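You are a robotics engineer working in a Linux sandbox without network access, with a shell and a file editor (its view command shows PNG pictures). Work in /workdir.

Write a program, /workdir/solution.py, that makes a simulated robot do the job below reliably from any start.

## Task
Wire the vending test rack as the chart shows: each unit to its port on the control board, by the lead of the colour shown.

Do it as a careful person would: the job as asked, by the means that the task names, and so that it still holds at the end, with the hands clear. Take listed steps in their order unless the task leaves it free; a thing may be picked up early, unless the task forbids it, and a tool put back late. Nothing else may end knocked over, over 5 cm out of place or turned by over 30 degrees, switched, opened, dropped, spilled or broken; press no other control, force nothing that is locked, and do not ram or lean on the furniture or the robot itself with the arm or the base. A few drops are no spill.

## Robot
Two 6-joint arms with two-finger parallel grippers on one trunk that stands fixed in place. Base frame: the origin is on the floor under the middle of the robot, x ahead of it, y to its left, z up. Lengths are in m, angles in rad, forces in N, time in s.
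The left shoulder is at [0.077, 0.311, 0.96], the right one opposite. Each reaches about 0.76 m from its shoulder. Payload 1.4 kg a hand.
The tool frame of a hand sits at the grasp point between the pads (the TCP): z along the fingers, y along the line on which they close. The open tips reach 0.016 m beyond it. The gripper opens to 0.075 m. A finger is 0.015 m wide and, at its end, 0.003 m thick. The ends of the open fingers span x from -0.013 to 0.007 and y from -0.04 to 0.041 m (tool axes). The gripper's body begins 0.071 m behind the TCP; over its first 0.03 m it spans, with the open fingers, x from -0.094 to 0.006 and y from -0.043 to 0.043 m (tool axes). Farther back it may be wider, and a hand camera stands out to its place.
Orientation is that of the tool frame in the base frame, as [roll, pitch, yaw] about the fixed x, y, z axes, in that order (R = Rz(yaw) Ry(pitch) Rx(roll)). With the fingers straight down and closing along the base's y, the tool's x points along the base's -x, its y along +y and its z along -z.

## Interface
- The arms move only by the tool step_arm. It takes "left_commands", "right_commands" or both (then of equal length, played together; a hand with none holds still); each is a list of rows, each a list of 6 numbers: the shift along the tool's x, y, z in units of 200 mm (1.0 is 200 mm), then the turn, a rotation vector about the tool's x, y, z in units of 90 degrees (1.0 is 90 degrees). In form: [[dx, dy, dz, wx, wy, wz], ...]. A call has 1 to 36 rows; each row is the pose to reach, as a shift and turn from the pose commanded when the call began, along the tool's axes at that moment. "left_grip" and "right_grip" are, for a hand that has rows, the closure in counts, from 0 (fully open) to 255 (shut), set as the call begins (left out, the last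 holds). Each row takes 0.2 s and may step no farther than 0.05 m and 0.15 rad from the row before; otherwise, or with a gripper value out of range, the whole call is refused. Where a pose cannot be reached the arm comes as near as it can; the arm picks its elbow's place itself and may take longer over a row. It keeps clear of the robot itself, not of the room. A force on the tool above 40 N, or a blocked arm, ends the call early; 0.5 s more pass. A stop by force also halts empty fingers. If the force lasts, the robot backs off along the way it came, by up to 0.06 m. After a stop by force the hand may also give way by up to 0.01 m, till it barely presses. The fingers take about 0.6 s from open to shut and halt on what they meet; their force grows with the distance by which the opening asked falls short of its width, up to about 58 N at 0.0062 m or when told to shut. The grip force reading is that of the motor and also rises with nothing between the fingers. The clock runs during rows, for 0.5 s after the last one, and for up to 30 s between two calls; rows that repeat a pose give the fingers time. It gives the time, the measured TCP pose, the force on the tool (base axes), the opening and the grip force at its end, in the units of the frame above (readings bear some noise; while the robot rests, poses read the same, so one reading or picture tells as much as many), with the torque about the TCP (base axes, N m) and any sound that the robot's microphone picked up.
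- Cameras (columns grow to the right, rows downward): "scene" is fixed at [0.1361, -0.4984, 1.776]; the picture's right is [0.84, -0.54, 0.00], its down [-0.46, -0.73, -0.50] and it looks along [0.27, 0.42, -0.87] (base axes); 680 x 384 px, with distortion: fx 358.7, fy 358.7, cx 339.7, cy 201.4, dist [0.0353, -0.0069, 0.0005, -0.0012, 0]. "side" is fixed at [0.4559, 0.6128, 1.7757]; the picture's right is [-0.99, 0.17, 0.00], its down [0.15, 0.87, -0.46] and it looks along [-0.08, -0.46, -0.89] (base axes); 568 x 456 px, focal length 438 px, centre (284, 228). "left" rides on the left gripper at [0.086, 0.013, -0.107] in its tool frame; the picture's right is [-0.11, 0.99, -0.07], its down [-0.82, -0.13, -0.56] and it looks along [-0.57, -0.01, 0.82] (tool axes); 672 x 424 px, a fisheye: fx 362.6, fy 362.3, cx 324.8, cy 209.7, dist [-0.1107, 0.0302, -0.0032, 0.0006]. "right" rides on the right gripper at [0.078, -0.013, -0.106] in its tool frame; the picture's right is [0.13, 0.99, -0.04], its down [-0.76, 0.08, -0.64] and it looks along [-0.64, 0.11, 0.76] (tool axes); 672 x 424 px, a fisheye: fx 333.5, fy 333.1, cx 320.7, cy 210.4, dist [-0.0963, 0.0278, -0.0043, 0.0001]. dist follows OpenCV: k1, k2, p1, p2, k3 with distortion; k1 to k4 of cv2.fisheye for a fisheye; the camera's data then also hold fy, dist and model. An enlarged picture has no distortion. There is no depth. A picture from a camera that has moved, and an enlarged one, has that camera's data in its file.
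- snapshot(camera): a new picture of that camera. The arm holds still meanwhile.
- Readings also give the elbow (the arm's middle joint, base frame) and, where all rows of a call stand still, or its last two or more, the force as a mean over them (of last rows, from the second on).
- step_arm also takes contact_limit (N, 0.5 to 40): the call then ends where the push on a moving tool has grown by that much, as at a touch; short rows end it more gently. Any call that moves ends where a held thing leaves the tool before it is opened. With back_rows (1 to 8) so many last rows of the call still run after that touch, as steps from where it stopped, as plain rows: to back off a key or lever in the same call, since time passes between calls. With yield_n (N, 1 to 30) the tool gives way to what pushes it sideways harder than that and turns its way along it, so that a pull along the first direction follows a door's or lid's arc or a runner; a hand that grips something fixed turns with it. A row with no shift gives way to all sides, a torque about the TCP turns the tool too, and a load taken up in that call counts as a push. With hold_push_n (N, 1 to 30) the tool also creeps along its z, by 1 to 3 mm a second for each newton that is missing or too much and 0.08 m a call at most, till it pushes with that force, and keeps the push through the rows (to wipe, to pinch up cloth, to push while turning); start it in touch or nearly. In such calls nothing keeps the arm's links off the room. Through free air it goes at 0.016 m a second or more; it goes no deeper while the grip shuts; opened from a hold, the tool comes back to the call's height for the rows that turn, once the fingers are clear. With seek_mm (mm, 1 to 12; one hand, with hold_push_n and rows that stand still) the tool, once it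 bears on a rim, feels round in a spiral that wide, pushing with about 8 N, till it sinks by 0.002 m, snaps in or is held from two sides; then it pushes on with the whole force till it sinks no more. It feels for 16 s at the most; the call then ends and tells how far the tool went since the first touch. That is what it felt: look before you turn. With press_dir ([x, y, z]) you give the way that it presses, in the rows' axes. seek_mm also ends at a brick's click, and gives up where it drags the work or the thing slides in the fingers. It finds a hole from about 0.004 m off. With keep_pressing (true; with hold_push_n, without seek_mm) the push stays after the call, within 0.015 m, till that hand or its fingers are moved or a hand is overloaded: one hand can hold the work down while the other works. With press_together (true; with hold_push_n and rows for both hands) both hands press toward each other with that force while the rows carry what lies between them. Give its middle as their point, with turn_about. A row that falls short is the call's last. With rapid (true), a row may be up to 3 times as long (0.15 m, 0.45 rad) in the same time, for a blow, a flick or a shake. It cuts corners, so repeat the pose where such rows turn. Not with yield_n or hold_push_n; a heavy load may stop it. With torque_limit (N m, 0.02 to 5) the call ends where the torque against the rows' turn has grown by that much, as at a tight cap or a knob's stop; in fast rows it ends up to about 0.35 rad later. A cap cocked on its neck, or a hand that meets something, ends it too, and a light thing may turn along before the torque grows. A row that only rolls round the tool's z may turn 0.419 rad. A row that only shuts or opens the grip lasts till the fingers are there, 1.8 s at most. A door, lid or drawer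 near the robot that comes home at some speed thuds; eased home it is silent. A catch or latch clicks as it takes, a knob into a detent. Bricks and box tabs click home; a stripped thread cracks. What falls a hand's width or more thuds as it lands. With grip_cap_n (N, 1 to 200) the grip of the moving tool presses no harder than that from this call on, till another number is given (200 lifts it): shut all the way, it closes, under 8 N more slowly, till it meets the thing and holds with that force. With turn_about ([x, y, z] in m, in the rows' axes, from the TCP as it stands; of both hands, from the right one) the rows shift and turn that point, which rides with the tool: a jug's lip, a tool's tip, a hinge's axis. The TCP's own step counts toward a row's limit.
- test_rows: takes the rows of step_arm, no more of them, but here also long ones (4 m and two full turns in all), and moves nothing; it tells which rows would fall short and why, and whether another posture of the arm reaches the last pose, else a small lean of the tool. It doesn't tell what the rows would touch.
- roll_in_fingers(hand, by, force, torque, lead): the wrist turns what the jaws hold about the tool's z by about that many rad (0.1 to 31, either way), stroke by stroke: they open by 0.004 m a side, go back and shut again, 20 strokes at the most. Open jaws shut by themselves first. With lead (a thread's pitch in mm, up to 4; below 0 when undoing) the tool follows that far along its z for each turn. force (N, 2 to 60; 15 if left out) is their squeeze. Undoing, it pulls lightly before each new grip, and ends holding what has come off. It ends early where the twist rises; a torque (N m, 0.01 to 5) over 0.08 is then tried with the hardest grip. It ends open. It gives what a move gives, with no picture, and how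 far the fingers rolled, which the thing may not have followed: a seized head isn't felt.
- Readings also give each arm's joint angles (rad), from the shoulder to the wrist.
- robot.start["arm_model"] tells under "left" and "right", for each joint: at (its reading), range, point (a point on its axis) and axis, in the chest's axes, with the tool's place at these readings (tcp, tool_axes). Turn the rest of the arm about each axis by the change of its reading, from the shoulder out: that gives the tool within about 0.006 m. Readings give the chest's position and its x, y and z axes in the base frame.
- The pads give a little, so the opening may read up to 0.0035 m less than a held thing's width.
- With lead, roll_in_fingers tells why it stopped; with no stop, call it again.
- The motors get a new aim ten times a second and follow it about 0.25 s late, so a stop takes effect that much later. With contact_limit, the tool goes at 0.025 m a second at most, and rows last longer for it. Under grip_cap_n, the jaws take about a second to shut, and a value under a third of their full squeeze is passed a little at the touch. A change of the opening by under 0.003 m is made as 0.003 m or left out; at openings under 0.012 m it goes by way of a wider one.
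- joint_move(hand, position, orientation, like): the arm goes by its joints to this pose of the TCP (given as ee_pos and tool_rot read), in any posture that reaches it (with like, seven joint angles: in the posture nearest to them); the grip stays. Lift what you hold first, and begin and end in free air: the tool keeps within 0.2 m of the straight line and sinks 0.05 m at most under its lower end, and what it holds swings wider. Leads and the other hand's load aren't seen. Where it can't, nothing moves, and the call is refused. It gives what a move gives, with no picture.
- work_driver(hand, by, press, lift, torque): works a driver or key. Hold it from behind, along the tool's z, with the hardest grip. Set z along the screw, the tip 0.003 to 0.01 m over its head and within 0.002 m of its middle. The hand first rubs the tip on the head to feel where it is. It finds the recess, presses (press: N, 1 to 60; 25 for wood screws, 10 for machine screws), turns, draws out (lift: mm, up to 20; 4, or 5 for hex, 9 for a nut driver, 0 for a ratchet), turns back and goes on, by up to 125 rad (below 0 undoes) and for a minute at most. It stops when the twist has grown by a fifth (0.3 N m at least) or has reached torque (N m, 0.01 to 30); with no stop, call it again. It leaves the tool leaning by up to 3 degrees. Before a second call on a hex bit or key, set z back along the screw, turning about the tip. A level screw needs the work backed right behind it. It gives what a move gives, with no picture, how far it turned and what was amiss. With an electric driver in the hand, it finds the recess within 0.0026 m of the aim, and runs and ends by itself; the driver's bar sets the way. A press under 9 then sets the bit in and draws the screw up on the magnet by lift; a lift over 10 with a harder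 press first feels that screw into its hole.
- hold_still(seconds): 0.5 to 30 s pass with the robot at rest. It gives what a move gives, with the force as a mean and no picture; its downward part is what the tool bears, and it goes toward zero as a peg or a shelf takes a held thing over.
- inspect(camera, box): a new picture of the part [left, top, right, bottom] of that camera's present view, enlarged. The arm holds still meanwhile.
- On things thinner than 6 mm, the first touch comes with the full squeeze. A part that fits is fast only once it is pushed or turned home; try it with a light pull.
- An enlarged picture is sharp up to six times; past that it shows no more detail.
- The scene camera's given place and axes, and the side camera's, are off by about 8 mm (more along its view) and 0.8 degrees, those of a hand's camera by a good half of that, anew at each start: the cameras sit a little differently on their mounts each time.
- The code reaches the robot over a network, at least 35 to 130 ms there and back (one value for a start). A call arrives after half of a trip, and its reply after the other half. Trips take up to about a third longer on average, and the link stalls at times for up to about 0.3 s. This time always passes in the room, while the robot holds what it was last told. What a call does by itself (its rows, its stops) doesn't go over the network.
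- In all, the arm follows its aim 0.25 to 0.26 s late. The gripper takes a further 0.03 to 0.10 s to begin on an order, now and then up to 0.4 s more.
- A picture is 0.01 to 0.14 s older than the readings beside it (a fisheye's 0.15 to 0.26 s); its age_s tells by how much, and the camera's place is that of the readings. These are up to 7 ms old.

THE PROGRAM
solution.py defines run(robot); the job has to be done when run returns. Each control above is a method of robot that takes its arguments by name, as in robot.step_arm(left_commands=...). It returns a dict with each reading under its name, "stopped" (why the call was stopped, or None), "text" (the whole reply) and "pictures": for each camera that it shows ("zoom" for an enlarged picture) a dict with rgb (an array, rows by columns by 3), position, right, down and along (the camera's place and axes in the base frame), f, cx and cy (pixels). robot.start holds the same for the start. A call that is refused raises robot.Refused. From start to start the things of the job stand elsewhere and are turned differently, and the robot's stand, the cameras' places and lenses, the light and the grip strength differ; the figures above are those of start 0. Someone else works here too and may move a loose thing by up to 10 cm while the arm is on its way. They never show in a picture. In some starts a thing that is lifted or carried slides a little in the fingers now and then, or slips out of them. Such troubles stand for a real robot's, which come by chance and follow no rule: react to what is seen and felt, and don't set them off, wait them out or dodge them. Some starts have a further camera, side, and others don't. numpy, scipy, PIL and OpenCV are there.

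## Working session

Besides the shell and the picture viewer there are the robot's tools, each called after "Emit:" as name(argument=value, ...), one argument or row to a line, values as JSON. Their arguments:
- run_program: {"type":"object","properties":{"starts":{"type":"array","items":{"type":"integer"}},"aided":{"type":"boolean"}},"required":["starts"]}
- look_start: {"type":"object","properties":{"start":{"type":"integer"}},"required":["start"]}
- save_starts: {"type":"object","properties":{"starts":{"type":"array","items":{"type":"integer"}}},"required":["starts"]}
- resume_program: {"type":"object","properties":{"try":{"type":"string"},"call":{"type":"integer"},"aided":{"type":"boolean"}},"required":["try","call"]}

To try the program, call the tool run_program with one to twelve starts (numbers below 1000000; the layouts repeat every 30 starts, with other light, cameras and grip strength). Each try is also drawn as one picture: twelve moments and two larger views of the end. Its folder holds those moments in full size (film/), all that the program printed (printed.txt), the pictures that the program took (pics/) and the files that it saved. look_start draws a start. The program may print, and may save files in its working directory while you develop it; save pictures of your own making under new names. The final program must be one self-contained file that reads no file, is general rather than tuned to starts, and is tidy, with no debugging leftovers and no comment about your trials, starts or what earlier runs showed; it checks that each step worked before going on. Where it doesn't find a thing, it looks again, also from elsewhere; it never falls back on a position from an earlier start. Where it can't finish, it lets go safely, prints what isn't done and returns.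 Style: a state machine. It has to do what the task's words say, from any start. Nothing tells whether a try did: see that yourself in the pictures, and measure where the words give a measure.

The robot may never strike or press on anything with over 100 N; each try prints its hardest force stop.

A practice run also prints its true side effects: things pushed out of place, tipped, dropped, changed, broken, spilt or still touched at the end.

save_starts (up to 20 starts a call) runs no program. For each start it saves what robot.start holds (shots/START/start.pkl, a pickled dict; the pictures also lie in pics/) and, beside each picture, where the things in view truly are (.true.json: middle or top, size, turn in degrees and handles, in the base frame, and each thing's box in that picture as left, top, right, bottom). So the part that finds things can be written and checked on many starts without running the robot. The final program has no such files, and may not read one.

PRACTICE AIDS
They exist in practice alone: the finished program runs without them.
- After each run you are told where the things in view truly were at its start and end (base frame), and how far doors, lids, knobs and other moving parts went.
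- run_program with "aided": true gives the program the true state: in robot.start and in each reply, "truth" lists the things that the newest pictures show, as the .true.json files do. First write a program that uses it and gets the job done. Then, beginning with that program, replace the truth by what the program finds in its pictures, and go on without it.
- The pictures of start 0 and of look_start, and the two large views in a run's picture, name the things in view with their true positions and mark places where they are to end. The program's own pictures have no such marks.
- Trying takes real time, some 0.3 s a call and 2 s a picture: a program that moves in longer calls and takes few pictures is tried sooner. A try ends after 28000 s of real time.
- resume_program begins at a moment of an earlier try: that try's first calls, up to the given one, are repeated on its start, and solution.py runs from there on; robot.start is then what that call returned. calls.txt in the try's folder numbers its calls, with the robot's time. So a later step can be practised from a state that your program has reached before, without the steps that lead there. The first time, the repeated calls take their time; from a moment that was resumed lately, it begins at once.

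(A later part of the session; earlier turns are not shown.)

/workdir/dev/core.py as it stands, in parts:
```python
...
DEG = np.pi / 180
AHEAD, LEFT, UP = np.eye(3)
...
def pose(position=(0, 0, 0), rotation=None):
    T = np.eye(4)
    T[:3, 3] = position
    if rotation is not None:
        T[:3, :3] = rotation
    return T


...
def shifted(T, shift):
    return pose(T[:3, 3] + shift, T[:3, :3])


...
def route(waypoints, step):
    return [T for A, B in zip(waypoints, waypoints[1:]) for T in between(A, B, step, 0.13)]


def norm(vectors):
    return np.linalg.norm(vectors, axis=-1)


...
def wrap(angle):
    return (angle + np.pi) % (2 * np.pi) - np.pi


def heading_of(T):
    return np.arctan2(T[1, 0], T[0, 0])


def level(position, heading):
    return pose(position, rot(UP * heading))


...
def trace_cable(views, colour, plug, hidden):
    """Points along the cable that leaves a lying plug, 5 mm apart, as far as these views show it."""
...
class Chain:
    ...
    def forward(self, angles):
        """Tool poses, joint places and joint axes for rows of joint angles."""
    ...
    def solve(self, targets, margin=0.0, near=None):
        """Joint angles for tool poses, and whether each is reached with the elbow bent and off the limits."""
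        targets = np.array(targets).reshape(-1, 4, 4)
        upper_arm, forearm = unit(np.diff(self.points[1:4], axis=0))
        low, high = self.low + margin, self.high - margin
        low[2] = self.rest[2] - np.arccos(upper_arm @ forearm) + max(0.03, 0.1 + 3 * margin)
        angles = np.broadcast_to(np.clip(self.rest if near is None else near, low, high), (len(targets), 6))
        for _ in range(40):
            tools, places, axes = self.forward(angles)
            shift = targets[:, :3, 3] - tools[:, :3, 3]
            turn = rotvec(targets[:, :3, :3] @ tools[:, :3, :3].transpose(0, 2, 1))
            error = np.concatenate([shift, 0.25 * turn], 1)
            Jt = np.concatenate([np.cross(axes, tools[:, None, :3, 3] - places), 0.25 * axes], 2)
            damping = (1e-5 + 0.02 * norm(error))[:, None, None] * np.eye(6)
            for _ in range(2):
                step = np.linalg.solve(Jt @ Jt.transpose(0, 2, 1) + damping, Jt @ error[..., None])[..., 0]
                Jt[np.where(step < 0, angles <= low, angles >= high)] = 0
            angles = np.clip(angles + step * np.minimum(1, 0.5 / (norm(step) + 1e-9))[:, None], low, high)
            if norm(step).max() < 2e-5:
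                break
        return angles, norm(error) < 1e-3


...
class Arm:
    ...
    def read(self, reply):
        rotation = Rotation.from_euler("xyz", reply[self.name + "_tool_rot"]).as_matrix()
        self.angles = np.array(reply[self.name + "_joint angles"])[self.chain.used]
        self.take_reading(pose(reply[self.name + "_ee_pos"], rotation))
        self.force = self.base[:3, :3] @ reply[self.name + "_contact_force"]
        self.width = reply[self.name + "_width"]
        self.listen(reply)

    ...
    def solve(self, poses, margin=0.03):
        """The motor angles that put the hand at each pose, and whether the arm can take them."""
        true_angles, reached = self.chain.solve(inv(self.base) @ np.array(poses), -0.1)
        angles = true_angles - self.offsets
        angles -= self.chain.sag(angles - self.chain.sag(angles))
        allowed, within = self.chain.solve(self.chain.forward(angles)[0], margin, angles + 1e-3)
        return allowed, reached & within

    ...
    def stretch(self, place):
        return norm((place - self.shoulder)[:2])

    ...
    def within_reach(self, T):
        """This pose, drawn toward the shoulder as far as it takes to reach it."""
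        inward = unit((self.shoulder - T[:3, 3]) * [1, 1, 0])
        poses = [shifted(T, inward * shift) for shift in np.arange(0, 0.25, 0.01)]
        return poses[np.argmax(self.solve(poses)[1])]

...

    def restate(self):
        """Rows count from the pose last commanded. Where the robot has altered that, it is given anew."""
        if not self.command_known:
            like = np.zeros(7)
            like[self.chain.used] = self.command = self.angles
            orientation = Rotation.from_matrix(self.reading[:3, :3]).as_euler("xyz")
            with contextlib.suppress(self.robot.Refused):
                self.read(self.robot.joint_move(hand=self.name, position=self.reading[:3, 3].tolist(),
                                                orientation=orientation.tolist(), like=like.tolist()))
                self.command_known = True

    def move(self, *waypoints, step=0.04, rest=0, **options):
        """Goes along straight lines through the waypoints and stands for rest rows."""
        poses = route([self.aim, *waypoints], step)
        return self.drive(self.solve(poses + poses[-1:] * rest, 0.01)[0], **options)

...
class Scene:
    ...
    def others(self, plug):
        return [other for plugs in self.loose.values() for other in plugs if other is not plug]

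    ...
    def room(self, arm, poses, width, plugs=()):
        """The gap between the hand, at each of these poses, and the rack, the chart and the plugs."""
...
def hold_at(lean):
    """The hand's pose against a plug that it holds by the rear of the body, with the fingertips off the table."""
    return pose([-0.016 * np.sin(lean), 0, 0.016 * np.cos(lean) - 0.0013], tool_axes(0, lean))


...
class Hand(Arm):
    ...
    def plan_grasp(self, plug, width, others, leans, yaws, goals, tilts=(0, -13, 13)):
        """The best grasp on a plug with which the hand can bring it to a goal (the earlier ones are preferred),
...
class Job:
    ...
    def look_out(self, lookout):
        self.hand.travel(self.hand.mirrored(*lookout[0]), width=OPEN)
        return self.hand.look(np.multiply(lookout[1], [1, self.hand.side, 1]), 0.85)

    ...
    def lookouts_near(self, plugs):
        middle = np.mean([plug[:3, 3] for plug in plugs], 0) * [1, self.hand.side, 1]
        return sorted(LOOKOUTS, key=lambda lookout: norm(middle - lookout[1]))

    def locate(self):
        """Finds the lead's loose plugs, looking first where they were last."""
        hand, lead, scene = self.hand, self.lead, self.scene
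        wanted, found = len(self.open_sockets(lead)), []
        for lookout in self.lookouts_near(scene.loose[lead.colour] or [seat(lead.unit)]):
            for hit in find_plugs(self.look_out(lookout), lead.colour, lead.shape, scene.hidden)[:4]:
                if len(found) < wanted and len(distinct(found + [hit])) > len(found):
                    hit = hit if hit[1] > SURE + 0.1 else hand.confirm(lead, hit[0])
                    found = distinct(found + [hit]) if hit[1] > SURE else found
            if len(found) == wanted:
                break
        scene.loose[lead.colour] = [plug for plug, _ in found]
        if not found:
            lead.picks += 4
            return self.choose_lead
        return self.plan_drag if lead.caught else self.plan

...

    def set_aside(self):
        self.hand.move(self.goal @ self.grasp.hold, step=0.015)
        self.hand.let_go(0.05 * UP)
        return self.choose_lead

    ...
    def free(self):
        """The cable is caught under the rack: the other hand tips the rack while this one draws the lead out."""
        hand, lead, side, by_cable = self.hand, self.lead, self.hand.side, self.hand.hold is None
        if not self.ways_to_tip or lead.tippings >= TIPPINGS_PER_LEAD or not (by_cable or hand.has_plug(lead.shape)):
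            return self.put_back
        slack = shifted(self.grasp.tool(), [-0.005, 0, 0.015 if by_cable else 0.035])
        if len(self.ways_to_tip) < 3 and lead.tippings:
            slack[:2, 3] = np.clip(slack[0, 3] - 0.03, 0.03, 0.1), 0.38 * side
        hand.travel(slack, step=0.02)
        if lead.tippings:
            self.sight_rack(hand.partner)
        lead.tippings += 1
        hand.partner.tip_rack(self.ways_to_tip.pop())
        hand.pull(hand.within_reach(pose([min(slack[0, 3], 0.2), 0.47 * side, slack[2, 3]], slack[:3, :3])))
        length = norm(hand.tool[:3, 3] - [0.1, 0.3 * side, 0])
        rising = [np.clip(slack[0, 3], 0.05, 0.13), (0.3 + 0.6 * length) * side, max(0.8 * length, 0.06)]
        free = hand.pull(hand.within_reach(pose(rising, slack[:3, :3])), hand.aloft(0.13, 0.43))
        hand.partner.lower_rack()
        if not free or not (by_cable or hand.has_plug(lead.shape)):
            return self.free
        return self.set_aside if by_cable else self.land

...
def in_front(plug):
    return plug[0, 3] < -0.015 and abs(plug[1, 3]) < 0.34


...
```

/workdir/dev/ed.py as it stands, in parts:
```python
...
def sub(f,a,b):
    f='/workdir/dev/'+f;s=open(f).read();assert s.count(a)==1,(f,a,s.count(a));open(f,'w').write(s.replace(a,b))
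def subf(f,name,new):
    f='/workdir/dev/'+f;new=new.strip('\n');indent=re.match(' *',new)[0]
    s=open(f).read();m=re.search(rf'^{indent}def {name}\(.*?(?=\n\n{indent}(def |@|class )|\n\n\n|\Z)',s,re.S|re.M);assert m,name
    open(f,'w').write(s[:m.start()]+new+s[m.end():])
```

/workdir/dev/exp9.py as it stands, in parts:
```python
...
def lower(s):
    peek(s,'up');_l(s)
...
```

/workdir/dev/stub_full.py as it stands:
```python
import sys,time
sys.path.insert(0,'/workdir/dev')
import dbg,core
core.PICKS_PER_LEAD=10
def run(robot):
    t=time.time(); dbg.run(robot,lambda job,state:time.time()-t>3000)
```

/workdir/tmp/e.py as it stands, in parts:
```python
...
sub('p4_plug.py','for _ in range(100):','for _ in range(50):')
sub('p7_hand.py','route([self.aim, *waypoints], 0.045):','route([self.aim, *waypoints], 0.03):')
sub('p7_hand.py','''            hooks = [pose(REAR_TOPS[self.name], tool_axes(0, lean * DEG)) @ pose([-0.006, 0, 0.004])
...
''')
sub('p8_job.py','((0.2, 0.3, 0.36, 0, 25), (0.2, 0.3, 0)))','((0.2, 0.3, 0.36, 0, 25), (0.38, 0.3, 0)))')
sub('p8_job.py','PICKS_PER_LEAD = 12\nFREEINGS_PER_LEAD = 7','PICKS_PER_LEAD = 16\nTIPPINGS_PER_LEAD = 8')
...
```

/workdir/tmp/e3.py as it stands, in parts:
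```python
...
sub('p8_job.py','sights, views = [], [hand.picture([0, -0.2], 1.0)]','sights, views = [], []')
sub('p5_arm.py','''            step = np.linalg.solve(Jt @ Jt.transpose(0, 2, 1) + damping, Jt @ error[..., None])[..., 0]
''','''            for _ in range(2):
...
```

```bash
cd /workdir && cat dev/ed.py && cat > tmp/e1.py <<'E'
import sys; sys.path.insert(0,'/workdir/dev')
from ed import *
sub('p5_arm.py','max(0.03, 0.1 + 3 * margin)','max(0.03, 0.2 + 3 * margin)')
subf('p5_arm.py','restate','''    def restate(self):
        """Rows count from the pose last commanded. Where the robot has altered that, it is given anew, close by
        and with the joints off their limits."""
        angles, like = self.chain.solve(self.reading, 0.08, self.angles)[0], np.zeros(7)
        like[self.chain.used], target = angles[0], self.chain.forward(angles)[0][0]
        orientation = Rotation.from_matrix(target[:3, :3]).as_euler("xyz")
        with contextlib.suppress(self.robot.Refused):
            self.read(self.robot.joint_move(hand=self.name, position=target[:3, 3].tolist(),
                                            orientation=orientation.tolist(), like=like.tolist()))
            self.command, self.command_known = angles[0], True
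''')
subf('p7_hand.py','travel','''    def way_to(self, target):
        """Waypoints to a pose that rise as far as it takes to pass over what is in the way."""
        ends, ways = np.array([self.aim, target]), []
        gaps = self.scene.room(self, ends, self.width)
        for height in (0, 0.08, 0.12, 0.16, 0.2, 0.25, 0.3):
            raised = [self.within_reach(shifted(T, UP * max(0, height - T[2, 3]))) for T in ends]
            poses = np.array(route([ends[0], *raised, target], 0.015))
            from_ends = norm(poses[:, None, :3, 3] - ends[:, :3, 3])
            wanted = np.minimum(0.025, (gaps - 0.003 + 0.1 * from_ends).min(1))
            ways.append((min(0, (self.scene.room(self, poses, self.width) - wanted).min()), [*raised, target]))
            if ways[-1][0] == 0:
                break
        return max(ways, key=lambda way: way[0])[1]

    def travel(self, target, step=0.04, **options):
        for _ in range(2):
            self.move(*self.way_to(target), step=step, **options)
            if self.command_known:
                break
            self.restate()
''')
subf('p8_job.py','plan_drag','''    def drag_goal(self, spot, plug):
        """Where a spot on the lead has to go, so that its plug comes to lie in the open and within reach."""
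        hand, (x, y) = self.hand, spot[:2, 3]
        if in_front(plug):
            place = [x - 0.1 - plug[0, 3], y - 0.02 * hand.side, 0.012]
        else:
            nearer = max(0.06, hand.stretch(plug[:3, 3]) - 0.57)
            place = [max(0.02, x - nearer), hand.side * np.clip(abs(y), 0.4, 0.44), 0.012]
        return level(place, heading_of(spot) / 2)

    def plan_drag(self):
        """Picks a spot to grip the lead: near a plug that cannot be grasped well, or near the corner that holds it."""
        hand, lead, scene = self.hand, self.lead, self.scene
        plugs, spots = scene.loose[lead.colour], []
        views = [self.look_out(lookout) for lookout in self.lookouts_near(plugs)[:5]]
        for plug in plugs:
            cable = trace_cable(views, lead.colour, plug, scene.hidden)
            for index in range(4, min(48, len(cable) - 2), 2):
                point, along = cable[index] + 0.0015 * UP, cable[index - 2] - cable[index + 2]
                rank = norm(point - [-0.04, 0.29 * hand.side, 0]) if lead.caught else index
                spots.append((rank, level(point, wrap(2 * np.arctan2(along[1], along[0])) / 2), plug))
        trials = [(spot, plug, 0.012, yaws, [0]) for yaws in ((0, -15, 15, -28, 28), (-40, 40, -55, 55))
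                  for _, spot, plug in sorted(spots, key=lambda ranked: ranked[0])]
        trials += [(plug, plug, lead.shape.width, range(-60, 61, 10), (0, -13, 13, -25, 25)) for plug in plugs]
        for spot, plug, width, yaws, tilts in trials:
            goals = [self.drag_goal(spot, plug)]
            planned = hand.plan_grasp(spot, width, scene.others(spot), (20, 30, 40, 46), yaws, goals, tilts)
            if planned:
                self.grasp, self.goal = planned
                return self.drag
        lead.picks += 3
        lead.caught = False
        return self.choose_lead
''')
sub('p8_job.py','''    def set_aside(self):
        self.hand.move(self.goal @ self.grasp.hold, step=0.015)
''','''    def lower_lead(self):
        """Lands a lead that hangs by its cable beside the rack, well inside the table's edge."""
        hand = self.hand
        hand.move(hand.within_reach(pose([0.15, 0.4 * hand.side, 0.06]) @ hold_at(40 * DEG)), step=0.012)
        self.goal = pose([0.02, 0.39 * hand.side, 0.012])
        return self.set_aside

    def set_aside(self):
        self.hand.move(self.hand.within_reach(self.goal @ self.grasp.hold), step=0.015)
''')
sub('p8_job.py','return self.set_aside if by_cable else self.land','return self.lower_lead if by_cable else self.land')
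E
python3 tmp/e1.py && sh dev/build.sh && awk 'length>120' dev/core.py; python3 -c "
import sys;sys.path.insert(0,'dev');import core"; cmp solution.py dev/stub_full.py; grep -n "def trace_cable" -A32 dev/p4_plug.py
```

```text
import re
def sub(f,a,b):
    f='/workdir/dev/'+f;s=open(f).read();assert s.count(a)==1,(f,a,s.count(a));open(f,'w').write(s.replace(a,b))
def subf(f,name,new):
    f='/workdir/dev/'+f;new=new.strip('\n');indent=re.match(' *',new)[0]
    s=open(f).read();m=re.search(rf'^{indent}def {name}\(.*?(?=\n\n{indent}(def |@|class )|\n\n\n|\Z)',s,re.S|re.M);assert m,name
    open(f,'w').write(s[:m.start()]+new+s[m.end():])
218:def trace_cable(views, colour, plug, hidden):
219-    """Points along the cable that leaves a lying plug, 5 mm apart, as far as these views show it."""
220-    paths = apply(plug, [[[-0.027, 0, 0]]]) * [1, 1, 0] + CABLE_RADIUS * UP
221-    headings, scores = np.array([heading_of(plug) + np.pi]), np.zeros(1)
222-    turns = np.arange(-30, 31, 6) * DEG
223-    best, best_score = paths[0], 0.0
224-    for _ in range(50):
225-        tried = (headings[:, None] + turns).ravel()
226-        ahead = np.stack([np.cos(tried), np.sin(tried), 0 * tried], 1)
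227-        places = np.repeat(paths[:, -1], len(turns), 0) + 0.005 * ahead
228-        shown = np.max([np.clip(ridge(view, colour, places, np.cross(UP, ahead)), 0, 4) * ~hidden(view, places)
229-                        for view in views], 0)
230-        totals = (scores[:, None] - 1.5 * turns ** 2).ravel() + np.tanh(1.5 * shown) + 0.05 * shown - 0.3
231-        order = np.argsort(-totals)
232-        order = order[np.sort(np.unique(np.c_[places / 0.001, tried / 0.1][order].round(), True, axis=0)[1])[:40]]
233-        paths = np.concatenate([paths[order // len(turns)], places[order, None]], 1)
234-        headings, scores = tried[order], totals[order]
235-        if scores[0] > best_score:
236-            best, best_score = paths[0], scores[0]
237-        elif scores[0] < best_score - 2.5:
238-            break
239-    return best
240-
241-
```

Emit:
run_program(
  starts=[30,66,68,80,86,89,1,83,36,38,59,50],
  aided=true,
)

```text
start 30: the program ran to its end; ended at 608 s after 549 calls; force stops 0; side effects: none; picture: runs/041_start30/film.png
truly, at the start (base frame, m): yellow lead middle [0.387, 0.415, 0.741]; yellow plug middle [0.453, 0.5, 0.746], turned -57.0 degrees; yellow plug middle [0.491, 0.442, 0.746], turned -57.0 degrees; blue lead middle [0.314, 0.175, 0.742]; blue plug middle [0.396, 0.21, 0.746], turned -90.0 degrees; blue plug middle [0.395, 0.14, 0.746], turned -90.0 degrees; green lead middle [0.325, -0.036, 0.742]; green plug middle [0.404, 0.004, 0.746], turned -86.0 degrees; green plug middle [0.409, -0.066, 0.746], turned -86.0 degrees; white lead middle [0.61, -0.132, 0.741]; white plug middle [0.723, -0.141, 0.746], turned -113.0 degrees; white plug middle [0.696, -0.205, 0.746], turned -113.0 degrees; red lead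 middle [0.594, -0.445, 0.739]; red plug middle [0.688, -0.37, 0.746], turned -68.0 degrees; red plug middle [0.715, -0.435, 0.746], turned -68.0 degrees
truly, at the end (base frame, m): yellow lead middle [0.344, 0.234, 0.761]; yellow plug middle [0.425, 0.339, 0.784], turned -85.0 degrees; yellow plug middle [0.436, 0.139, 0.784], turned -88.0 degrees; blue lead middle [0.351, 0.21, 0.773]; blue plug middle [0.429, 0.25, 0.783], turned -87.0 degrees; blue plug middle [0.434, 0.18, 0.783], turned -87.0 degrees; green lead middle [0.363, -0.023, 0.773]; green plug middle [0.442, 0.016, 0.783], turned -87.0 degrees; green plug middle [0.446, -0.054, 0.783], turned -87.0 degrees; white lead middle [0.354, -0.016, 0.761]; white plug middle [0.436, 0.097, 0.783], turned -86.0 degrees; white plug middle [0.448, -0.135, 0.783], turned -87.0 degrees; red lead middle [0.354, -0.079, 0.76]; red plug middle [0.438, 0.057, 0.784], turned -86.0 degrees; red plug middle [0.452, -0.207, 0.784], turned -87.0 degrees

start 66: the program ran to its end; ended at 799 s after 680 calls; force stops 5, the hardest at 49 N; side effects: vr blue lead b is still touched; picture: runs/041_start66/film.png
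truly, at the start (base frame, m): yellow lead middle [0.66, 0.441, 0.74]; yellow plug middle [0.768, 0.442, 0.745], turned -109.0 degrees; yellow plug middle [0.745, 0.375, 0.745], turned -109.0 degrees; blue lead middle [0.393, 0.116, 0.741]; blue plug middle [0.471, 0.156, 0.745], turned -86.0 degrees; blue plug middle [0.476, 0.087, 0.745], turned -86.0 degrees; green lead middle [0.388, -0.105, 0.741]; green plug middle [0.472, -0.077, 0.745], turned -94.0 degrees; green plug middle [0.467, -0.147, 0.745], turned -94.0 degrees; white lead middle [0.563, -0.254, 0.74]; white plug middle [0.677, -0.256, 0.745], turned -109.0 degrees; white plug middle [0.653, -0.323, 0.745], turned -109.0 degrees; red lead middle [0.577, -0.366, 0.74]; red plug middle [0.693, -0.399, 0.745], turned -123.0 degrees; red plug middle [0.656, -0.458, 0.745], turned -123.0 degrees
truly, at the end (base frame, m): yellow lead middle [0.415, 0.21, 0.76]; yellow plug middle [0.512, 0.299, 0.783], turned -94.0 degrees; yellow plug middle [0.49, 0.101, 0.783], turned -98.0 degrees; blue lead middle [0.418, 0.185, 0.774]; blue plug middle [0.502, 0.211, 0.783], turned -96.0 degrees; blue plug middle [0.494, 0.141, 0.783], turned -97.0 degrees; green lead middle [0.393, -0.047, 0.772]; green plug middle [0.477, -0.022, 0.783], turned -97.0 degrees; green plug middle [0.469, -0.092, 0.783], turned -97.0 degrees; white lead middle [0.471, -0.259, 0.756]; white plug middle [0.588, -0.247, 0.746], turned -92.0 degrees; white plug middle [0.55, -0.304, 0.746], turned -86.0 degrees; red lead middle [0.58, -0.37, 0.74]; red plug middle [0.7, -0.404, 0.745], turned -118.0 degrees; red plug middle [0.656, -0.458, 0.745], turned -122.0 degrees; vending test rack middle [0.545, 0.028, 0.801], turned -96.0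 degrees

start 68: the program ran to its end; ended at 829 s after 724 calls; force stops 0; side effects: none; picture: runs/041_start68/film.png
truly, at the start (base frame, m): yellow lead middle [0.696, 0.332, 0.734]; yellow plug middle [0.804, 0.328, 0.738], turned -111.0 degrees; yellow plug middle [0.779, 0.263, 0.738], turned -111.0 degrees; blue lead middle [0.425, 0.111, 0.734]; blue plug middle [0.507, 0.145, 0.738], turned -91.0 degrees; blue plug middle [0.506, 0.075, 0.738], turned -91.0 degrees; green lead middle [0.427, -0.12, 0.734]; green plug middle [0.509, -0.086, 0.738], turned -91.0 degrees; green plug middle [0.508, -0.156, 0.738], turned -91.0 degrees; white lead middle [0.683, -0.268, 0.734]; white plug middle [0.789, -0.227, 0.738], turned -87.0 degrees; white plug middle [0.793, -0.297, 0.738], turned -87.0 degrees; red lead middle [0.645, -0.521, 0.731]; red plug middle [0.748, -0.458, 0.738], turned -75.0 degrees; red plug middle [0.766, -0.526, 0.738], turned -75.0 degrees; vending test rack middle [0.604, 0.018, 0.794], turned -91.0 degrees
truly, at the end (base frame, m): yellow lead middle [0.42, 0.221, 0.736]; yellow plug middle [0.492, 0.288, 0.74], turned -99.0 degrees; yellow plug middle [0.532, 0.218, 0.738], turned -63.0 degrees; blue lead middle [0.464, 0.161, 0.765]; blue plug middle [0.545, 0.196, 0.776], turned -91.0 degrees; blue plug middle [0.545, 0.126, 0.776], turned -90.0 degrees; green lead middle [0.461, -0.072, 0.765]; green plug middle [0.542, -0.038, 0.776], turned -91.0 degrees; green plug middle [0.541, -0.108, 0.776], turned -91.0 degrees; white lead middle [0.453, -0.063, 0.756]; white plug middle [0.542, 0.044, 0.776], turned -90.0 degrees; white plug middle [0.538, -0.189, 0.776], turned -91.0 degrees;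 red lead middle [0.447, -0.127, 0.753]; red plug middle [0.541, 0.003, 0.776], turned -90.0 degrees; red plug middle [0.537, -0.261, 0.776], turned -91.0 degrees

start 80: the program ran to its end; ended at 901 s after 765 calls; force stops 0; side effects: none; picture: runs/041_start80/film.png
truly, at the start (base frame, m): yellow lead middle [0.611, 0.506, 0.743]; yellow plug middle [0.675, 0.573, 0.747], turned -45.0 degrees; yellow plug middle [0.724, 0.523, 0.747], turned -45.0 degrees; blue lead middle [0.356, 0.207, 0.743]; blue plug middle [0.435, 0.247, 0.747], turned -87.0 degrees; blue plug middle [0.438, 0.177, 0.747], turned -87.0 degrees; green lead middle [0.372, 0.014, 0.743]; green plug middle [0.458, 0.036, 0.747], turned -99.0 degrees; green plug middle [0.447, -0.033, 0.747], turned -99.0 degrees; white lead middle [0.632, -0.184, 0.743]; white plug middle [0.741, -0.133, 0.747], turned -96.0 degrees; white plug middle [0.733, -0.202, 0.747], turned -96.0 degrees; red lead middle [0.621, -0.34, 0.743]; red plug middle [0.737, -0.306, 0.747], turned -91.0 degrees; red plug middle [0.736, -0.376, 0.747], turned -91.0 degrees; vending test rack middle [0.556, 0.155, 0.803], turned -87.0 degrees
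truly, at the end (base frame, m): yellow lead middle [0.4, 0.326, 0.763]; yellow plug middle [0.48, 0.418, 0.785], turned -85.0 degrees; yellow plug middle [0.49, 0.219, 0.785], turned -90.0 degrees; blue lead middle [0.407, 0.289, 0.775]; blue plug middle [0.485, 0.329, 0.785], turned -87.0 degrees; blue plug middle [0.489, 0.259, 0.785], turned -87.0 degrees; green lead middle [0.418, 0.063, 0.773]; green plug middle [0.497, 0.095, 0.785], turned -87.0 degrees; green plug middle [0.5, 0.026, 0.785], turned -89.0 degrees; white lead middle [0.431, 0.038, 0.767]; white plug middle [0.491, 0.176, 0.785], turned -85.0 degrees; white plug middle [0.502, -0.056, 0.784], turned -86.0 degrees; red lead middle [0.329, -0.14, 0.737]; red plug middle [0.428, -0.148, 0.749], turned -109.0 degrees; red plug middle [0.45, -0.131, 0.747], turned -80.0 degrees; vending test rack middle [0.556, 0.155, 0.803], turned -87.0 degrees

start 86: the program ran to its end; ended at 654 s after 550 calls; force stops 0; side effects: none; picture: runs/041_start86/film.png
truly, at the start (base frame, m): yellow lead middle [0.626, 0.194, 0.735]; yellow plug middle [0.713, 0.258, 0.74], turned -73.0 degrees; yellow plug middle [0.734, 0.191, 0.74], turned -73.0 degrees; blue lead middle [0.354, 0.032, 0.736]; blue plug middle [0.427, 0.081, 0.74], turned -80.0 degrees; blue plug middle [0.44, 0.012, 0.74], turned -80.0 degrees; green lead middle [0.334, -0.171, 0.736]; green plug middle [0.412, -0.128, 0.74], turned -85.0 degrees; green plug middle [0.418, -0.198, 0.74], turned -85.0 degrees; white lead middle [0.553, -0.396, 0.735]; white plug middle [0.672, -0.394, 0.74], turned -118.0 degrees; white plug middle [0.639, -0.456, 0.74], turned -118.0 degrees; red lead middle [0.587, -0.488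, 0.735]; red plug middle [0.712, -0.485, 0.74], turned -112.0 degrees; red plug middle [0.685, -0.55, 0.74], turned -112.0 degrees
truly, at the end (base frame, m): yellow lead middle [0.401, 0.124, 0.754]; yellow plug middle [0.492, 0.223, 0.777], turned -91.0 degrees; yellow plug middle [0.484, 0.023, 0.777], turned -93.0 degrees; blue lead middle [0.406, 0.101, 0.767]; blue plug middle [0.488, 0.133, 0.777], turned -92.0 degrees; blue plug middle [0.485, 0.064, 0.777], turned -92.0 degrees; green lead middle [0.397, -0.132, 0.767]; green plug middle [0.479, -0.1, 0.777], turned -92.0 degrees; green plug middle [0.476, -0.17, 0.777], turned -92.0 degrees; white lead middle [0.387, -0.137, 0.754]; white plug middle [0.479, -0.019, 0.777], turned -91.0 degrees; white plug middle [0.471, -0.251, 0.777], turned -93.0 degrees; red lead middle [0.382, -0.192, 0.755]; red plug middle [0.479, -0.06, 0.777], turned -92.0 degrees; red plug middle [0.468, -0.323, 0.777], turned -92.0 degrees

start 89: the program ran to its end; ended at 594 s after 505 calls; force stops 0; side effects: none; picture: runs/041_start89/film.png
truly, at the start (base frame, m): yellow lead middle [0.655, 0.146, 0.736]; yellow plug middle [0.72, 0.233, 0.741], turned -55.0 degrees; yellow plug middle [0.759, 0.175, 0.741], turned -55.0 degrees; blue lead middle [0.406, 0.049, 0.737]; blue plug middle [0.486, 0.087, 0.741], turned -88.0 degrees; blue plug middle [0.488, 0.017, 0.741], turned -88.0 degrees; green lead middle [0.387, -0.231, 0.737]; green plug middle [0.463, -0.185, 0.741], turned -82.0 degrees; green plug middle [0.473, -0.255, 0.741], turned -82.0 degrees; white lead middle [0.639, -0.412, 0.736]; white plug middle [0.74, -0.345, 0.741], turned -98.0 degrees; white plug middle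 [0.73, -0.415, 0.741], turned -99.0 degrees; red lead middle [0.661, -0.611, 0.736]; red plug middle [0.744, -0.524, 0.741], turned -60.0 degrees; red plug middle [0.778, -0.585, 0.741], turned -60.0 degrees; vending test rack middle [0.583, -0.08, 0.797], turned -89.0 degrees
truly, at the end (base frame, m): yellow lead middle [0.656, 0.145, 0.736]; yellow plug middle [0.73, 0.214, 0.741], turned -69.0 degrees; yellow plug middle [0.759, 0.175, 0.741], turned -55.0 degrees; blue lead middle [0.439, 0.06, 0.768]; blue plug middle [0.519, 0.096, 0.778], turned -89.0 degrees; blue plug middle [0.52, 0.026, 0.778], turned -89.0 degrees; green lead middle [0.441, -0.173, 0.767]; green plug middle [0.521, -0.137, 0.778], turned -90.0 degrees; green plug middle [0.523, -0.207, 0.778], turned -90.0 degrees; white lead middle [0.437, -0.186, 0.756]; white plug middle [0.52, -0.056, 0.778], turned -89.0 degrees; white plug middle [0.522, -0.288, 0.778], turned -91.0 degrees; red lead middle [0.43, -0.228, 0.755]; red plug middle [0.52, -0.097, 0.778], turned -88.0 degrees; red plug middle [0.524, -0.361, 0.778], turned -89.0 degrees

start 1: the program ran to its end; ended at 1114 s after 924 calls; force stops 0; side effects: vr white lead a on the floor; vr white lead b on the floor; picture: runs/041_start1/film.png
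truly, at the start (base frame, m): yellow lead middle [0.605, 0.386, 0.741]; yellow plug middle [0.684, 0.422, 0.745], turned -64.0 degrees; yellow plug middle [0.714, 0.359, 0.745], turned -64.0 degrees; blue lead middle [0.413, 0.141, 0.741]; blue plug middle [0.488, 0.188, 0.745], turned -82.0 degrees; blue plug middle [0.498, 0.118, 0.745], turned -82.0 degrees; green lead middle [0.427, -0.077, 0.741]; green plug middle [0.505, -0.036, 0.745], turned -85.0 degrees; green plug middle [0.511, -0.105, 0.745], turned -85.0 degrees; white lead middle [0.681, -0.253, 0.741]; white plug middle [0.785, -0.208, 0.745], turned -85.0 degrees; white plug middle [0.791, -0.278, 0.745], turned -85.0 degrees; red lead middle [0.76, -0.512, 0.731]; red plug middle [0.835, -0.422, 0.745], turned -55.0 degrees; red plug middle [0.876, -0.479, 0.745], turned -55.0 degrees
truly, at the end (base frame, m): yellow lead middle [0.469, 0.218, 0.767]; yellow plug middle [0.544, 0.308, 0.783], turned -84.0 degrees; yellow plug middle [0.557, 0.109, 0.783], turned -88.0 degrees; blue lead middle [0.474, 0.18, 0.767]; blue plug middle [0.551, 0.22, 0.783], turned -86.0 degrees; blue plug middle [0.556, 0.15, 0.783], turned -87.0 degrees; green lead middle [0.488, -0.054, 0.773]; green plug middle [0.566, -0.014, 0.783], turned -86.0 degrees; green plug middle [0.571, -0.084, 0.783], turned -86.0 degrees; white lead middle [0.555, -0.391, 0.004]; white plug middle [0.686, -0.432, 0.006], turned -140.0 degrees; white plug middle [0.568, -0.489, 0.006], turned -103.0 degrees; red lead middle [0.76, -0.512, 0.731]; red plug middle [0.835, -0.422, 0.745], turned -55.0 degrees; red plug middle [0.876, -0.479, 0.745], turned -55.0 degrees

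start 83: the program ran to its end; ended at 672 s after 569 calls; force stops 0; side effects: none; picture: runs/041_start83/film.png
truly, at the start (base frame, m): yellow lead middle [0.556, 0.321, 0.748]; yellow plug middle [0.629, 0.372, 0.752], turned -53.0 degrees; yellow plug middle [0.671, 0.316, 0.752], turned -53.0 degrees; blue lead middle [0.367, 0.07, 0.748]; blue plug middle [0.445, 0.111, 0.752], turned -86.0 degrees; blue plug middle [0.45, 0.042, 0.752], turned -85.0 degrees; green lead middle [0.382, -0.145, 0.748]; green plug middle [0.459, -0.102, 0.752], turned -84.0 degrees; green plug middle [0.467, -0.171, 0.752], turned -84.0 degrees; white lead middle [0.662, -0.331, 0.748]; white plug middle [0.764, -0.266, 0.752], turned -102.0 degrees; white plug middle [0.749, -0.334, 0.752], turned -102.0 degrees; red lead middle [0.681, -0.505, 0.748]; red plug middle [0.785, -0.444, 0.752], turned -77.0 degrees; red plug middle [0.802, -0.512, 0.752], turned -77.0 degrees; vending test rack middle [0.567, -0.021, 0.808], turned -89.0 degrees
truly, at the end (base frame, m): yellow lead middle [0.416, 0.155, 0.774]; yellow plug middle [0.501, 0.245, 0.79], turned -87.0 degrees; yellow plug middle [0.504, 0.044, 0.79], turned -90.0 degrees; blue lead middle [0.423, 0.12, 0.774]; blue plug middle [0.502, 0.155, 0.79], turned -89.0 degrees; blue plug middle [0.503, 0.085, 0.79], turned -89.0 degrees; green lead middle [0.426, -0.115, 0.78]; green plug middle [0.506, -0.079, 0.79], turned -90.0 degrees; green plug middle [0.508, -0.149, 0.79], turned -89.0 degrees; white lead middle [0.42, -0.127, 0.768]; white plug middle [0.502, 0.003, 0.79], turned -88.0 degrees; white plug middle [0.507, -0.23, 0.79], turned -90.0 degrees; red lead middle [0.414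, -0.171, 0.768]; red plug middle [0.504, -0.038, 0.79], turned -88.0 degrees; red plug middle [0.508, -0.302, 0.79], turned -89.0 degrees

start 36: the program ran to its end; ended at 875 s after 753 calls; force stops 15, the hardest at 50 N; side effects: none; picture: runs/041_start36/film.png
truly, at the start (base frame, m): yellow lead middle [0.66, 0.441, 0.735]; yellow plug middle [0.768, 0.442, 0.739], turned -109.0 degrees; yellow plug middle [0.745, 0.375, 0.739], turned -109.0 degrees; blue lead middle [0.393, 0.116, 0.735]; blue plug middle [0.471, 0.156, 0.739], turned -86.0 degrees; blue plug middle [0.476, 0.087, 0.739], turned -86.0 degrees; green lead middle [0.388, -0.105, 0.735]; green plug middle [0.472, -0.077, 0.739], turned -94.0 degrees; green plug middle [0.467, -0.147, 0.739], turned -94.0 degrees; white lead middle [0.563, -0.254, 0.734]; white plug middle [0.677, -0.256, 0.739], turned -109.0 degrees; white plug middle [0.653, -0.323, 0.739], turned -109.0 degrees; red lead middle [0.577, -0.366, 0.734]; red plug middle [0.693, -0.399, 0.739], turned -123.0 degrees; red plug middle [0.656, -0.458, 0.739], turned -123.0 degrees
truly, at the end (base frame, m): yellow lead middle [0.431, 0.2, 0.754]; yellow plug middle [0.52, 0.297, 0.777], turned -90.0 degrees; yellow plug middle [0.516, 0.097, 0.777], turned -93.0 degrees; blue lead middle [0.438, 0.174, 0.766]; blue plug middle [0.519, 0.208, 0.777], turned -91.0 degrees; blue plug middle [0.517, 0.138, 0.777], turned -91.0 degrees; green lead middle [0.433, -0.059, 0.766]; green plug middle [0.514, -0.026, 0.777], turned -91.0 degrees; green plug middle [0.512, -0.096, 0.777], turned -91.0 degrees; white lead middle [0.526, -0.271, 0.761]; white plug middle [0.644, -0.24, 0.739], turned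 -91.0 degrees; white plug middle [0.581, -0.317, 0.742], turned -115.0 degrees; red lead middle [0.419, -0.115, 0.754]; red plug middle [0.513, 0.015, 0.777], turned -91.0 degrees; red plug middle [0.508, -0.249, 0.777], turned -91.0 degrees

start 38: the program ran to its end; ended at 1288 s after 1021 calls; force stops 0; side effects: none; picture: runs/041_start38/film.png
truly, at the start (base frame, m): yellow lead middle [0.696, 0.332, 0.736]; yellow plug middle [0.804, 0.328, 0.74], turned -111.0 degrees; yellow plug middle [0.779, 0.263, 0.74], turned -111.0 degrees; blue lead middle [0.425, 0.111, 0.736]; blue plug middle [0.507, 0.145, 0.74], turned -91.0 degrees; blue plug middle [0.506, 0.075, 0.74], turned -91.0 degrees; green lead middle [0.427, -0.12, 0.736]; green plug middle [0.509, -0.086, 0.74], turned -91.0 degrees; green plug middle [0.508, -0.156, 0.74], turned -91.0 degrees; white lead middle [0.683, -0.268, 0.736]; white plug middle [0.789, -0.227, 0.74], turned -87.0 degrees; white plug middle [0.793, -0.297, 0.74], turned -87.0 degrees; red lead middle [0.645, -0.521, 0.733]; red plug middle [0.748, -0.458, 0.74], turned -75.0 degrees; red plug middle [0.766, -0.526, 0.74], turned -75.0 degrees
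truly, at the end (base frame, m): yellow lead middle [0.467, 0.179, 0.753]; yellow plug middle [0.55, 0.281, 0.778], turned -88.0 degrees; yellow plug middle [0.555, 0.081, 0.778], turned -89.0 degrees; blue lead middle [0.473, 0.153, 0.768]; blue plug middle [0.552, 0.191, 0.778], turned -88.0 degrees; blue plug middle [0.554, 0.121, 0.778], turned -88.0 degrees; green lead middle [0.48, -0.08, 0.768]; green plug middle [0.559, -0.043, 0.778], turned -89.0 degrees; green plug middle [0.561, -0.113, 0.778], turned -89.0 degrees; white lead middle [0.68, -0.334, 0.739]; white plug middle [0.787, -0.218, 0.74], turned -73.0 degrees; white plug middle [0.749, -0.425, 0.74], turned -39.0 degrees; red lead middle [0.645, -0.521, 0.733]; red plug middle [0.748, -0.458, 0.74], turned -75.0 degrees; red plug middle [0.766, -0.526, 0.74], turned -75.0 degrees

start 59: the program ran to its end; ended at 663 s after 588 calls; force stops 0; side effects: none; picture: runs/041_start59/film.png
truly, at the start (base frame, m): yellow lead middle [0.655, 0.146, 0.743]; yellow plug middle [0.72, 0.233, 0.747], turned -55.0 degrees; yellow plug middle [0.759, 0.175, 0.747], turned -55.0 degrees; blue lead middle [0.406, 0.049, 0.743]; blue plug middle [0.486, 0.087, 0.747], turned -88.0 degrees; blue plug middle [0.488, 0.017, 0.747], turned -88.0 degrees; green lead middle [0.387, -0.231, 0.743]; green plug middle [0.463, -0.185, 0.747], turned -82.0 degrees; green plug middle [0.473, -0.255, 0.747], turned -82.0 degrees; white lead middle [0.639, -0.412, 0.743]; white plug middle [0.74, -0.345, 0.747], turned -98.0 degrees; white plug middle [0.73, -0.415, 0.747], turned -99.0 degrees; red lead middle [0.661, -0.611, 0.743]; red plug middle [0.744, -0.524, 0.747], turned -60.0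 degrees; red plug middle [0.778, -0.585, 0.747], turned -60.0 degrees; vending test rack middle [0.583, -0.08, 0.803], turned -89.0 degrees
truly, at the end (base frame, m): yellow lead middle [0.439, 0.082, 0.762]; yellow plug middle [0.526, 0.186, 0.785], turned -89.0 degrees; yellow plug middle [0.527, -0.014, 0.785], turned -91.0 degrees; blue lead middle [0.446, 0.062, 0.775]; blue plug middle [0.527, 0.097, 0.785], turned -90.0 degrees; blue plug middle [0.527, 0.027, 0.785], turned -90.0 degrees; green lead middle [0.446, -0.171, 0.775]; green plug middle [0.526, -0.137, 0.785], turned -90.0 degrees; green plug middle [0.526, -0.207, 0.785], turned -91.0 degrees; white lead middle [0.442, -0.184, 0.762]; white plug middle [0.525, -0.055, 0.785], turned -89.0 degrees; white plug middle [0.525, -0.288, 0.785], turned -91.0 degrees; red lead middle [0.432, -0.227, 0.763]; red plug middle [0.525, -0.096, 0.785], turned -89.0 degrees; red plug middle [0.524, -0.36, 0.785], turned -90.0 degrees

start 50: the program ran to its end; ended at 596 s after 532 calls; force stops 0; side effects: none; picture: runs/041_start50/film.png
truly, at the start (base frame, m): yellow lead middle [0.622, 0.407, 0.746]; yellow plug middle [0.686, 0.474, 0.75], turned -45.0 degrees; yellow plug middle [0.735, 0.424, 0.75], turned -45.0 degrees; blue lead middle [0.366, 0.108, 0.746]; blue plug middle [0.446, 0.148, 0.75], turned -87.0 degrees; blue plug middle [0.449, 0.078, 0.75], turned -87.0 degrees; green lead middle [0.383, -0.086, 0.746]; green plug middle [0.468, -0.063, 0.75], turned -99.0 degrees; green plug middle [0.458, -0.133, 0.75], turned -99.0 degrees; white lead middle [0.643, -0.283, 0.746]; white plug middle [0.751, -0.232, 0.75], turned -96.0 degrees; white plug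 middle [0.744, -0.302, 0.75], turned -96.0 degrees; red lead middle [0.632, -0.439, 0.746]; red plug middle [0.748, -0.406, 0.75], turned -91.0 degrees; red plug middle [0.747, -0.476, 0.75], turned -91.0 degrees
truly, at the end (base frame, m): yellow lead middle [0.412, 0.225, 0.765]; yellow plug middle [0.491, 0.319, 0.788], turned -86.0 degrees; yellow plug middle [0.502, 0.119, 0.788], turned -88.0 degrees; blue lead middle [0.417, 0.19, 0.778]; blue plug middle [0.495, 0.229, 0.788], turned -87.0 degrees; blue plug middle [0.498, 0.159, 0.788], turned -87.0 degrees; green lead middle [0.429, -0.043, 0.778]; green plug middle [0.508, -0.005, 0.788], turned -87.0 degrees; green plug middle [0.511, -0.074, 0.788], turned -87.0 degrees; white lead middle [0.42, -0.052, 0.766]; white plug middle [0.501, 0.077, 0.788], turned -86.0 degrees; white plug middle [0.513, -0.155, 0.788], turned -88.0 degrees; red lead middle [0.419, -0.1, 0.766]; red plug middle [0.504, 0.036, 0.788], turned -86.0 degrees; red plug middle [0.518, -0.227, 0.788], turned -87.0 degrees
```

```bash
cd /workdir && cat tmp/sum.py; cat > tmp/seq.py <<'E'
import sys,re
for d in sys.argv[1:]:
    out=[];col=None
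    for l in open(f'/workdir/runs/{d}/out.txt'):
        m=re.match(r'\[(\d+)\] t=\d+ rt=\d+ (\w+) (\w+)',l)
        if m:
            if m[2] in('CHOOSE_LEAD','PLAN','CALIBRATE','STUDY_CHART','SURVEY'):continue
            if m[3]!=col:col=m[3];out.append('\n  '+col+':')
            out.append('|'+m[1] if m[2]=='LOCATE' else m[2].lower())
    print(d,' '.join(out).replace('pick carry align enter push check','OK'))
E
python3 tmp/seq.py 041_start{66,68,80,89,1,36,38}
```

```text
import sys,re,glob
ab=dict(CHOOSE_LEAD='',LOCATE='l',PLAN='',PICK='P',CARRY='c',ALIGN='a',ENTER='e',PUSH='u',CHECK='R',DRAG='D',PLAN_DRAG='',SET_ASIDE='s',PUT_BACK='T',BACK_OUT='b',REGRIP='G',HOIST='H',LAY_DOWN='L',RECOVER='X',FREE='F',LAND='',WITHDRAW='W')
for p in sys.argv[1:]:
  for d in sorted(glob.glob(f'/workdir/runs/{p}*'),key=lambda d:int(d.split('start')[1])):
    o='';col=None;last=''
    for l in open(d+'/out.txt'):
        m=re.match(r'\[(\d+)\] t=(\d+) rt=(\d+) (\w+) (\w+) (\w+)',l)
        if m:
            if m[4]=='LOCATE' and m[5]!=col: col=m[5];o+=f'\n    {col}@{m[1]}:'
            o+=(' ' if m[4]=='LOCATE' else '')+ab.get(m[4],f'<{m[4].lower()}>' if col else '');last=m[0]
            if m[4]=='CHECK':o+=f'({m[6][:2]},{F})' if F else '';F=''
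        elif 'press' in l:
            if 'snap' in l and F=='-':F=re.search(r' F (\S+)',l)[1]
        elif '!!' in l and ' None ' not in l:o+='!'
        elif 'plan_grasp None' in l:o+='-'
        elif 'measure_hold False' in l:o+='?'
        elif 'in_socket None' in l:o+='0'
        elif 'sight_rack False' in l:o+='#'
        elif 'centre_camera False' in l:o+=' nocentre'
        elif l.startswith('END') or 'Error' in l or 'Refused' in l:o+='\n    '+l.strip()[-70:]
        if m and m[4] in('ENTER','REGRIP'):F='-'
    print(d.split('/')[-1],last,o)
041_start66 
  blue: |45 OK |80 OK 
  green: |114 OK |149 OK 
  yellow: |187 plan_drag drag set_aside |213 pick hoist land carry align enter push check |265 OK 
  white: |304 pick hoist free free put_back |353 plan_drag drag withdraw |371 plan_drag drag free free free free put_back |481 plan_drag drag free free free free put_back |608 plan_drag drag withdraw |648 plan_drag drag free
041_start68 
  blue: |45 OK |78 OK 
  green: |114 OK |148 OK 
  yellow: |184 plan_drag drag set_aside |212 pick hoist free land carry lay_down |279 pick carry lay_down |294 pick carry lay_down |309 pick carry lay_down |324 pick carry lay_down |339 pick carry lay_down |354 pick carry lay_down |370 pick carry lay_down |385 pick carry lay_down 
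  white: |401 plan_drag drag withdraw |417 plan_drag drag set_aside |445 pick hoist free land carry lay_down |511 OK |547 OK 
  red: |580 plan_drag drag set_aside |607 pick hoist land carry align enter push check |663 OK check 
  white: check 
  green: check check 
  red: check 
  white: check 
  blue: check check 
  red: finish
041_start80 
  blue: |45 pick carry align back_out align enter push check |91 OK 
  green: |125 OK |161 OK 
  yellow: |196 pick withdraw |208 pick hoist land carry lay_down |241 OK |274 pick carry align back_out align enter push check 
  white: |324 pick hoist land carry lay_down |360 pick carry lay_down |376 pick carry lay_down |411 pick carry lay_down |431 OK |486 OK 
  red: |521 pick hoist land carry lay_down |554 pick withdraw |566 pick carry lay_down |597 pick carry lay_down |614 pick carry lay_down |645 pick withdraw |660 pick withdraw |680 pick carry lay_down |698 pick carry lay_down |729 pick withdraw 
  white: check 
  green: check check 
  white: check 
  yellow: check 
  blue: check check 
  yellow: check 
  red: finish
041_start89 
  blue: |45 OK |77 OK 
  green: |112 OK |145 OK 
  yellow: |178 plan_drag drag set_aside |207 plan_drag |219 plan_drag |231 plan_drag 
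  white: |244 plan_drag drag set_aside |270 pick withdraw |281 pick hoist land carry align enter push check |332 OK 
  red: |365 plan_drag drag set_aside |391 pick hoist land carry align enter push check |443 OK check 
  white: check 
  green: check check 
  red: check 
  white: check 
  blue: check check 
  red: finish
041_start1 
  blue: |45 pick carry align enter push back_out align enter push check |105 OK 
  green: |141 OK |176 OK 
  yellow: |211 pick hoist land carry lay_down |246 OK |279 OK 
  white: |316 plan_drag drag set_aside |343 pick hoist free free put_back |393 plan_drag drag withdraw |411 plan_drag drag free free free free put_back |515 plan_drag drag withdraw |533 plan_drag drag free lower_lead set_aside |598 
  red: |623 plan_drag drag set_aside |651 plan_drag drag set_aside |680 plan_drag drag set_aside |708 plan_drag drag set_aside |736 plan_drag drag set_aside |764 plan_drag drag set_aside |792 plan_drag drag set_aside |820 plan_drag drag set_aside |848 plan_drag drag set_aside |876 plan_drag drag set_aside 
  green: check check 
  yellow: check 
  blue: check check 
  yellow: check 
  red: finish
041_start36 
  blue: |45 OK |80 OK 
  green: |114 OK |148 OK 
  yellow: |181 plan_drag drag set_aside |213 pick hoist land carry align enter push check |271 OK 
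  white: |306 pick hoist free put_back |323 plan_drag drag free free free free put_back |429 plan_drag drag withdraw |447 plan_drag drag withdraw |488 plan_drag drag withdraw |531 plan_drag drag withdraw |575 plan_drag drag withdraw |617 plan_drag drag withdraw 
  red: |645 pick hoist land carry align enter push check |694 OK check 
  green: check check 
  red: check 
  yellow: check 
  blue: check check 
  yellow: check 
  red: finish
041_start38 
  blue: |45 OK |79 OK 
  green: |113 OK |145 OK 
  yellow: |181 plan_drag drag set_aside |209 pick hoist free land carry lay_down |275 pick withdraw |285 pick carry lay_down |300 OK |335 OK 
  white: |374 plan_drag drag set_aside |404 plan_drag drag set_aside |433 pick hoist free free put_back |486 plan_drag drag set_aside |511 pick hoist free free free free put_back |619 plan_drag drag withdraw |642 plan_drag drag withdraw |660 plan_drag drag withdraw 
  red: |678 plan_drag drag set_aside |704 plan_drag drag set_aside |738 plan_drag drag set_aside |774 pick withdraw |794 plan_drag drag set_aside |822 plan_drag drag set_aside |857 plan_drag drag set_aside |892 plan_drag drag set_aside |920 plan_drag drag set_aside |954 plan_drag drag set_aside 
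  green: check check 
  yellow: check 
  blue: check check 
  yellow: check 
  red: finish
```

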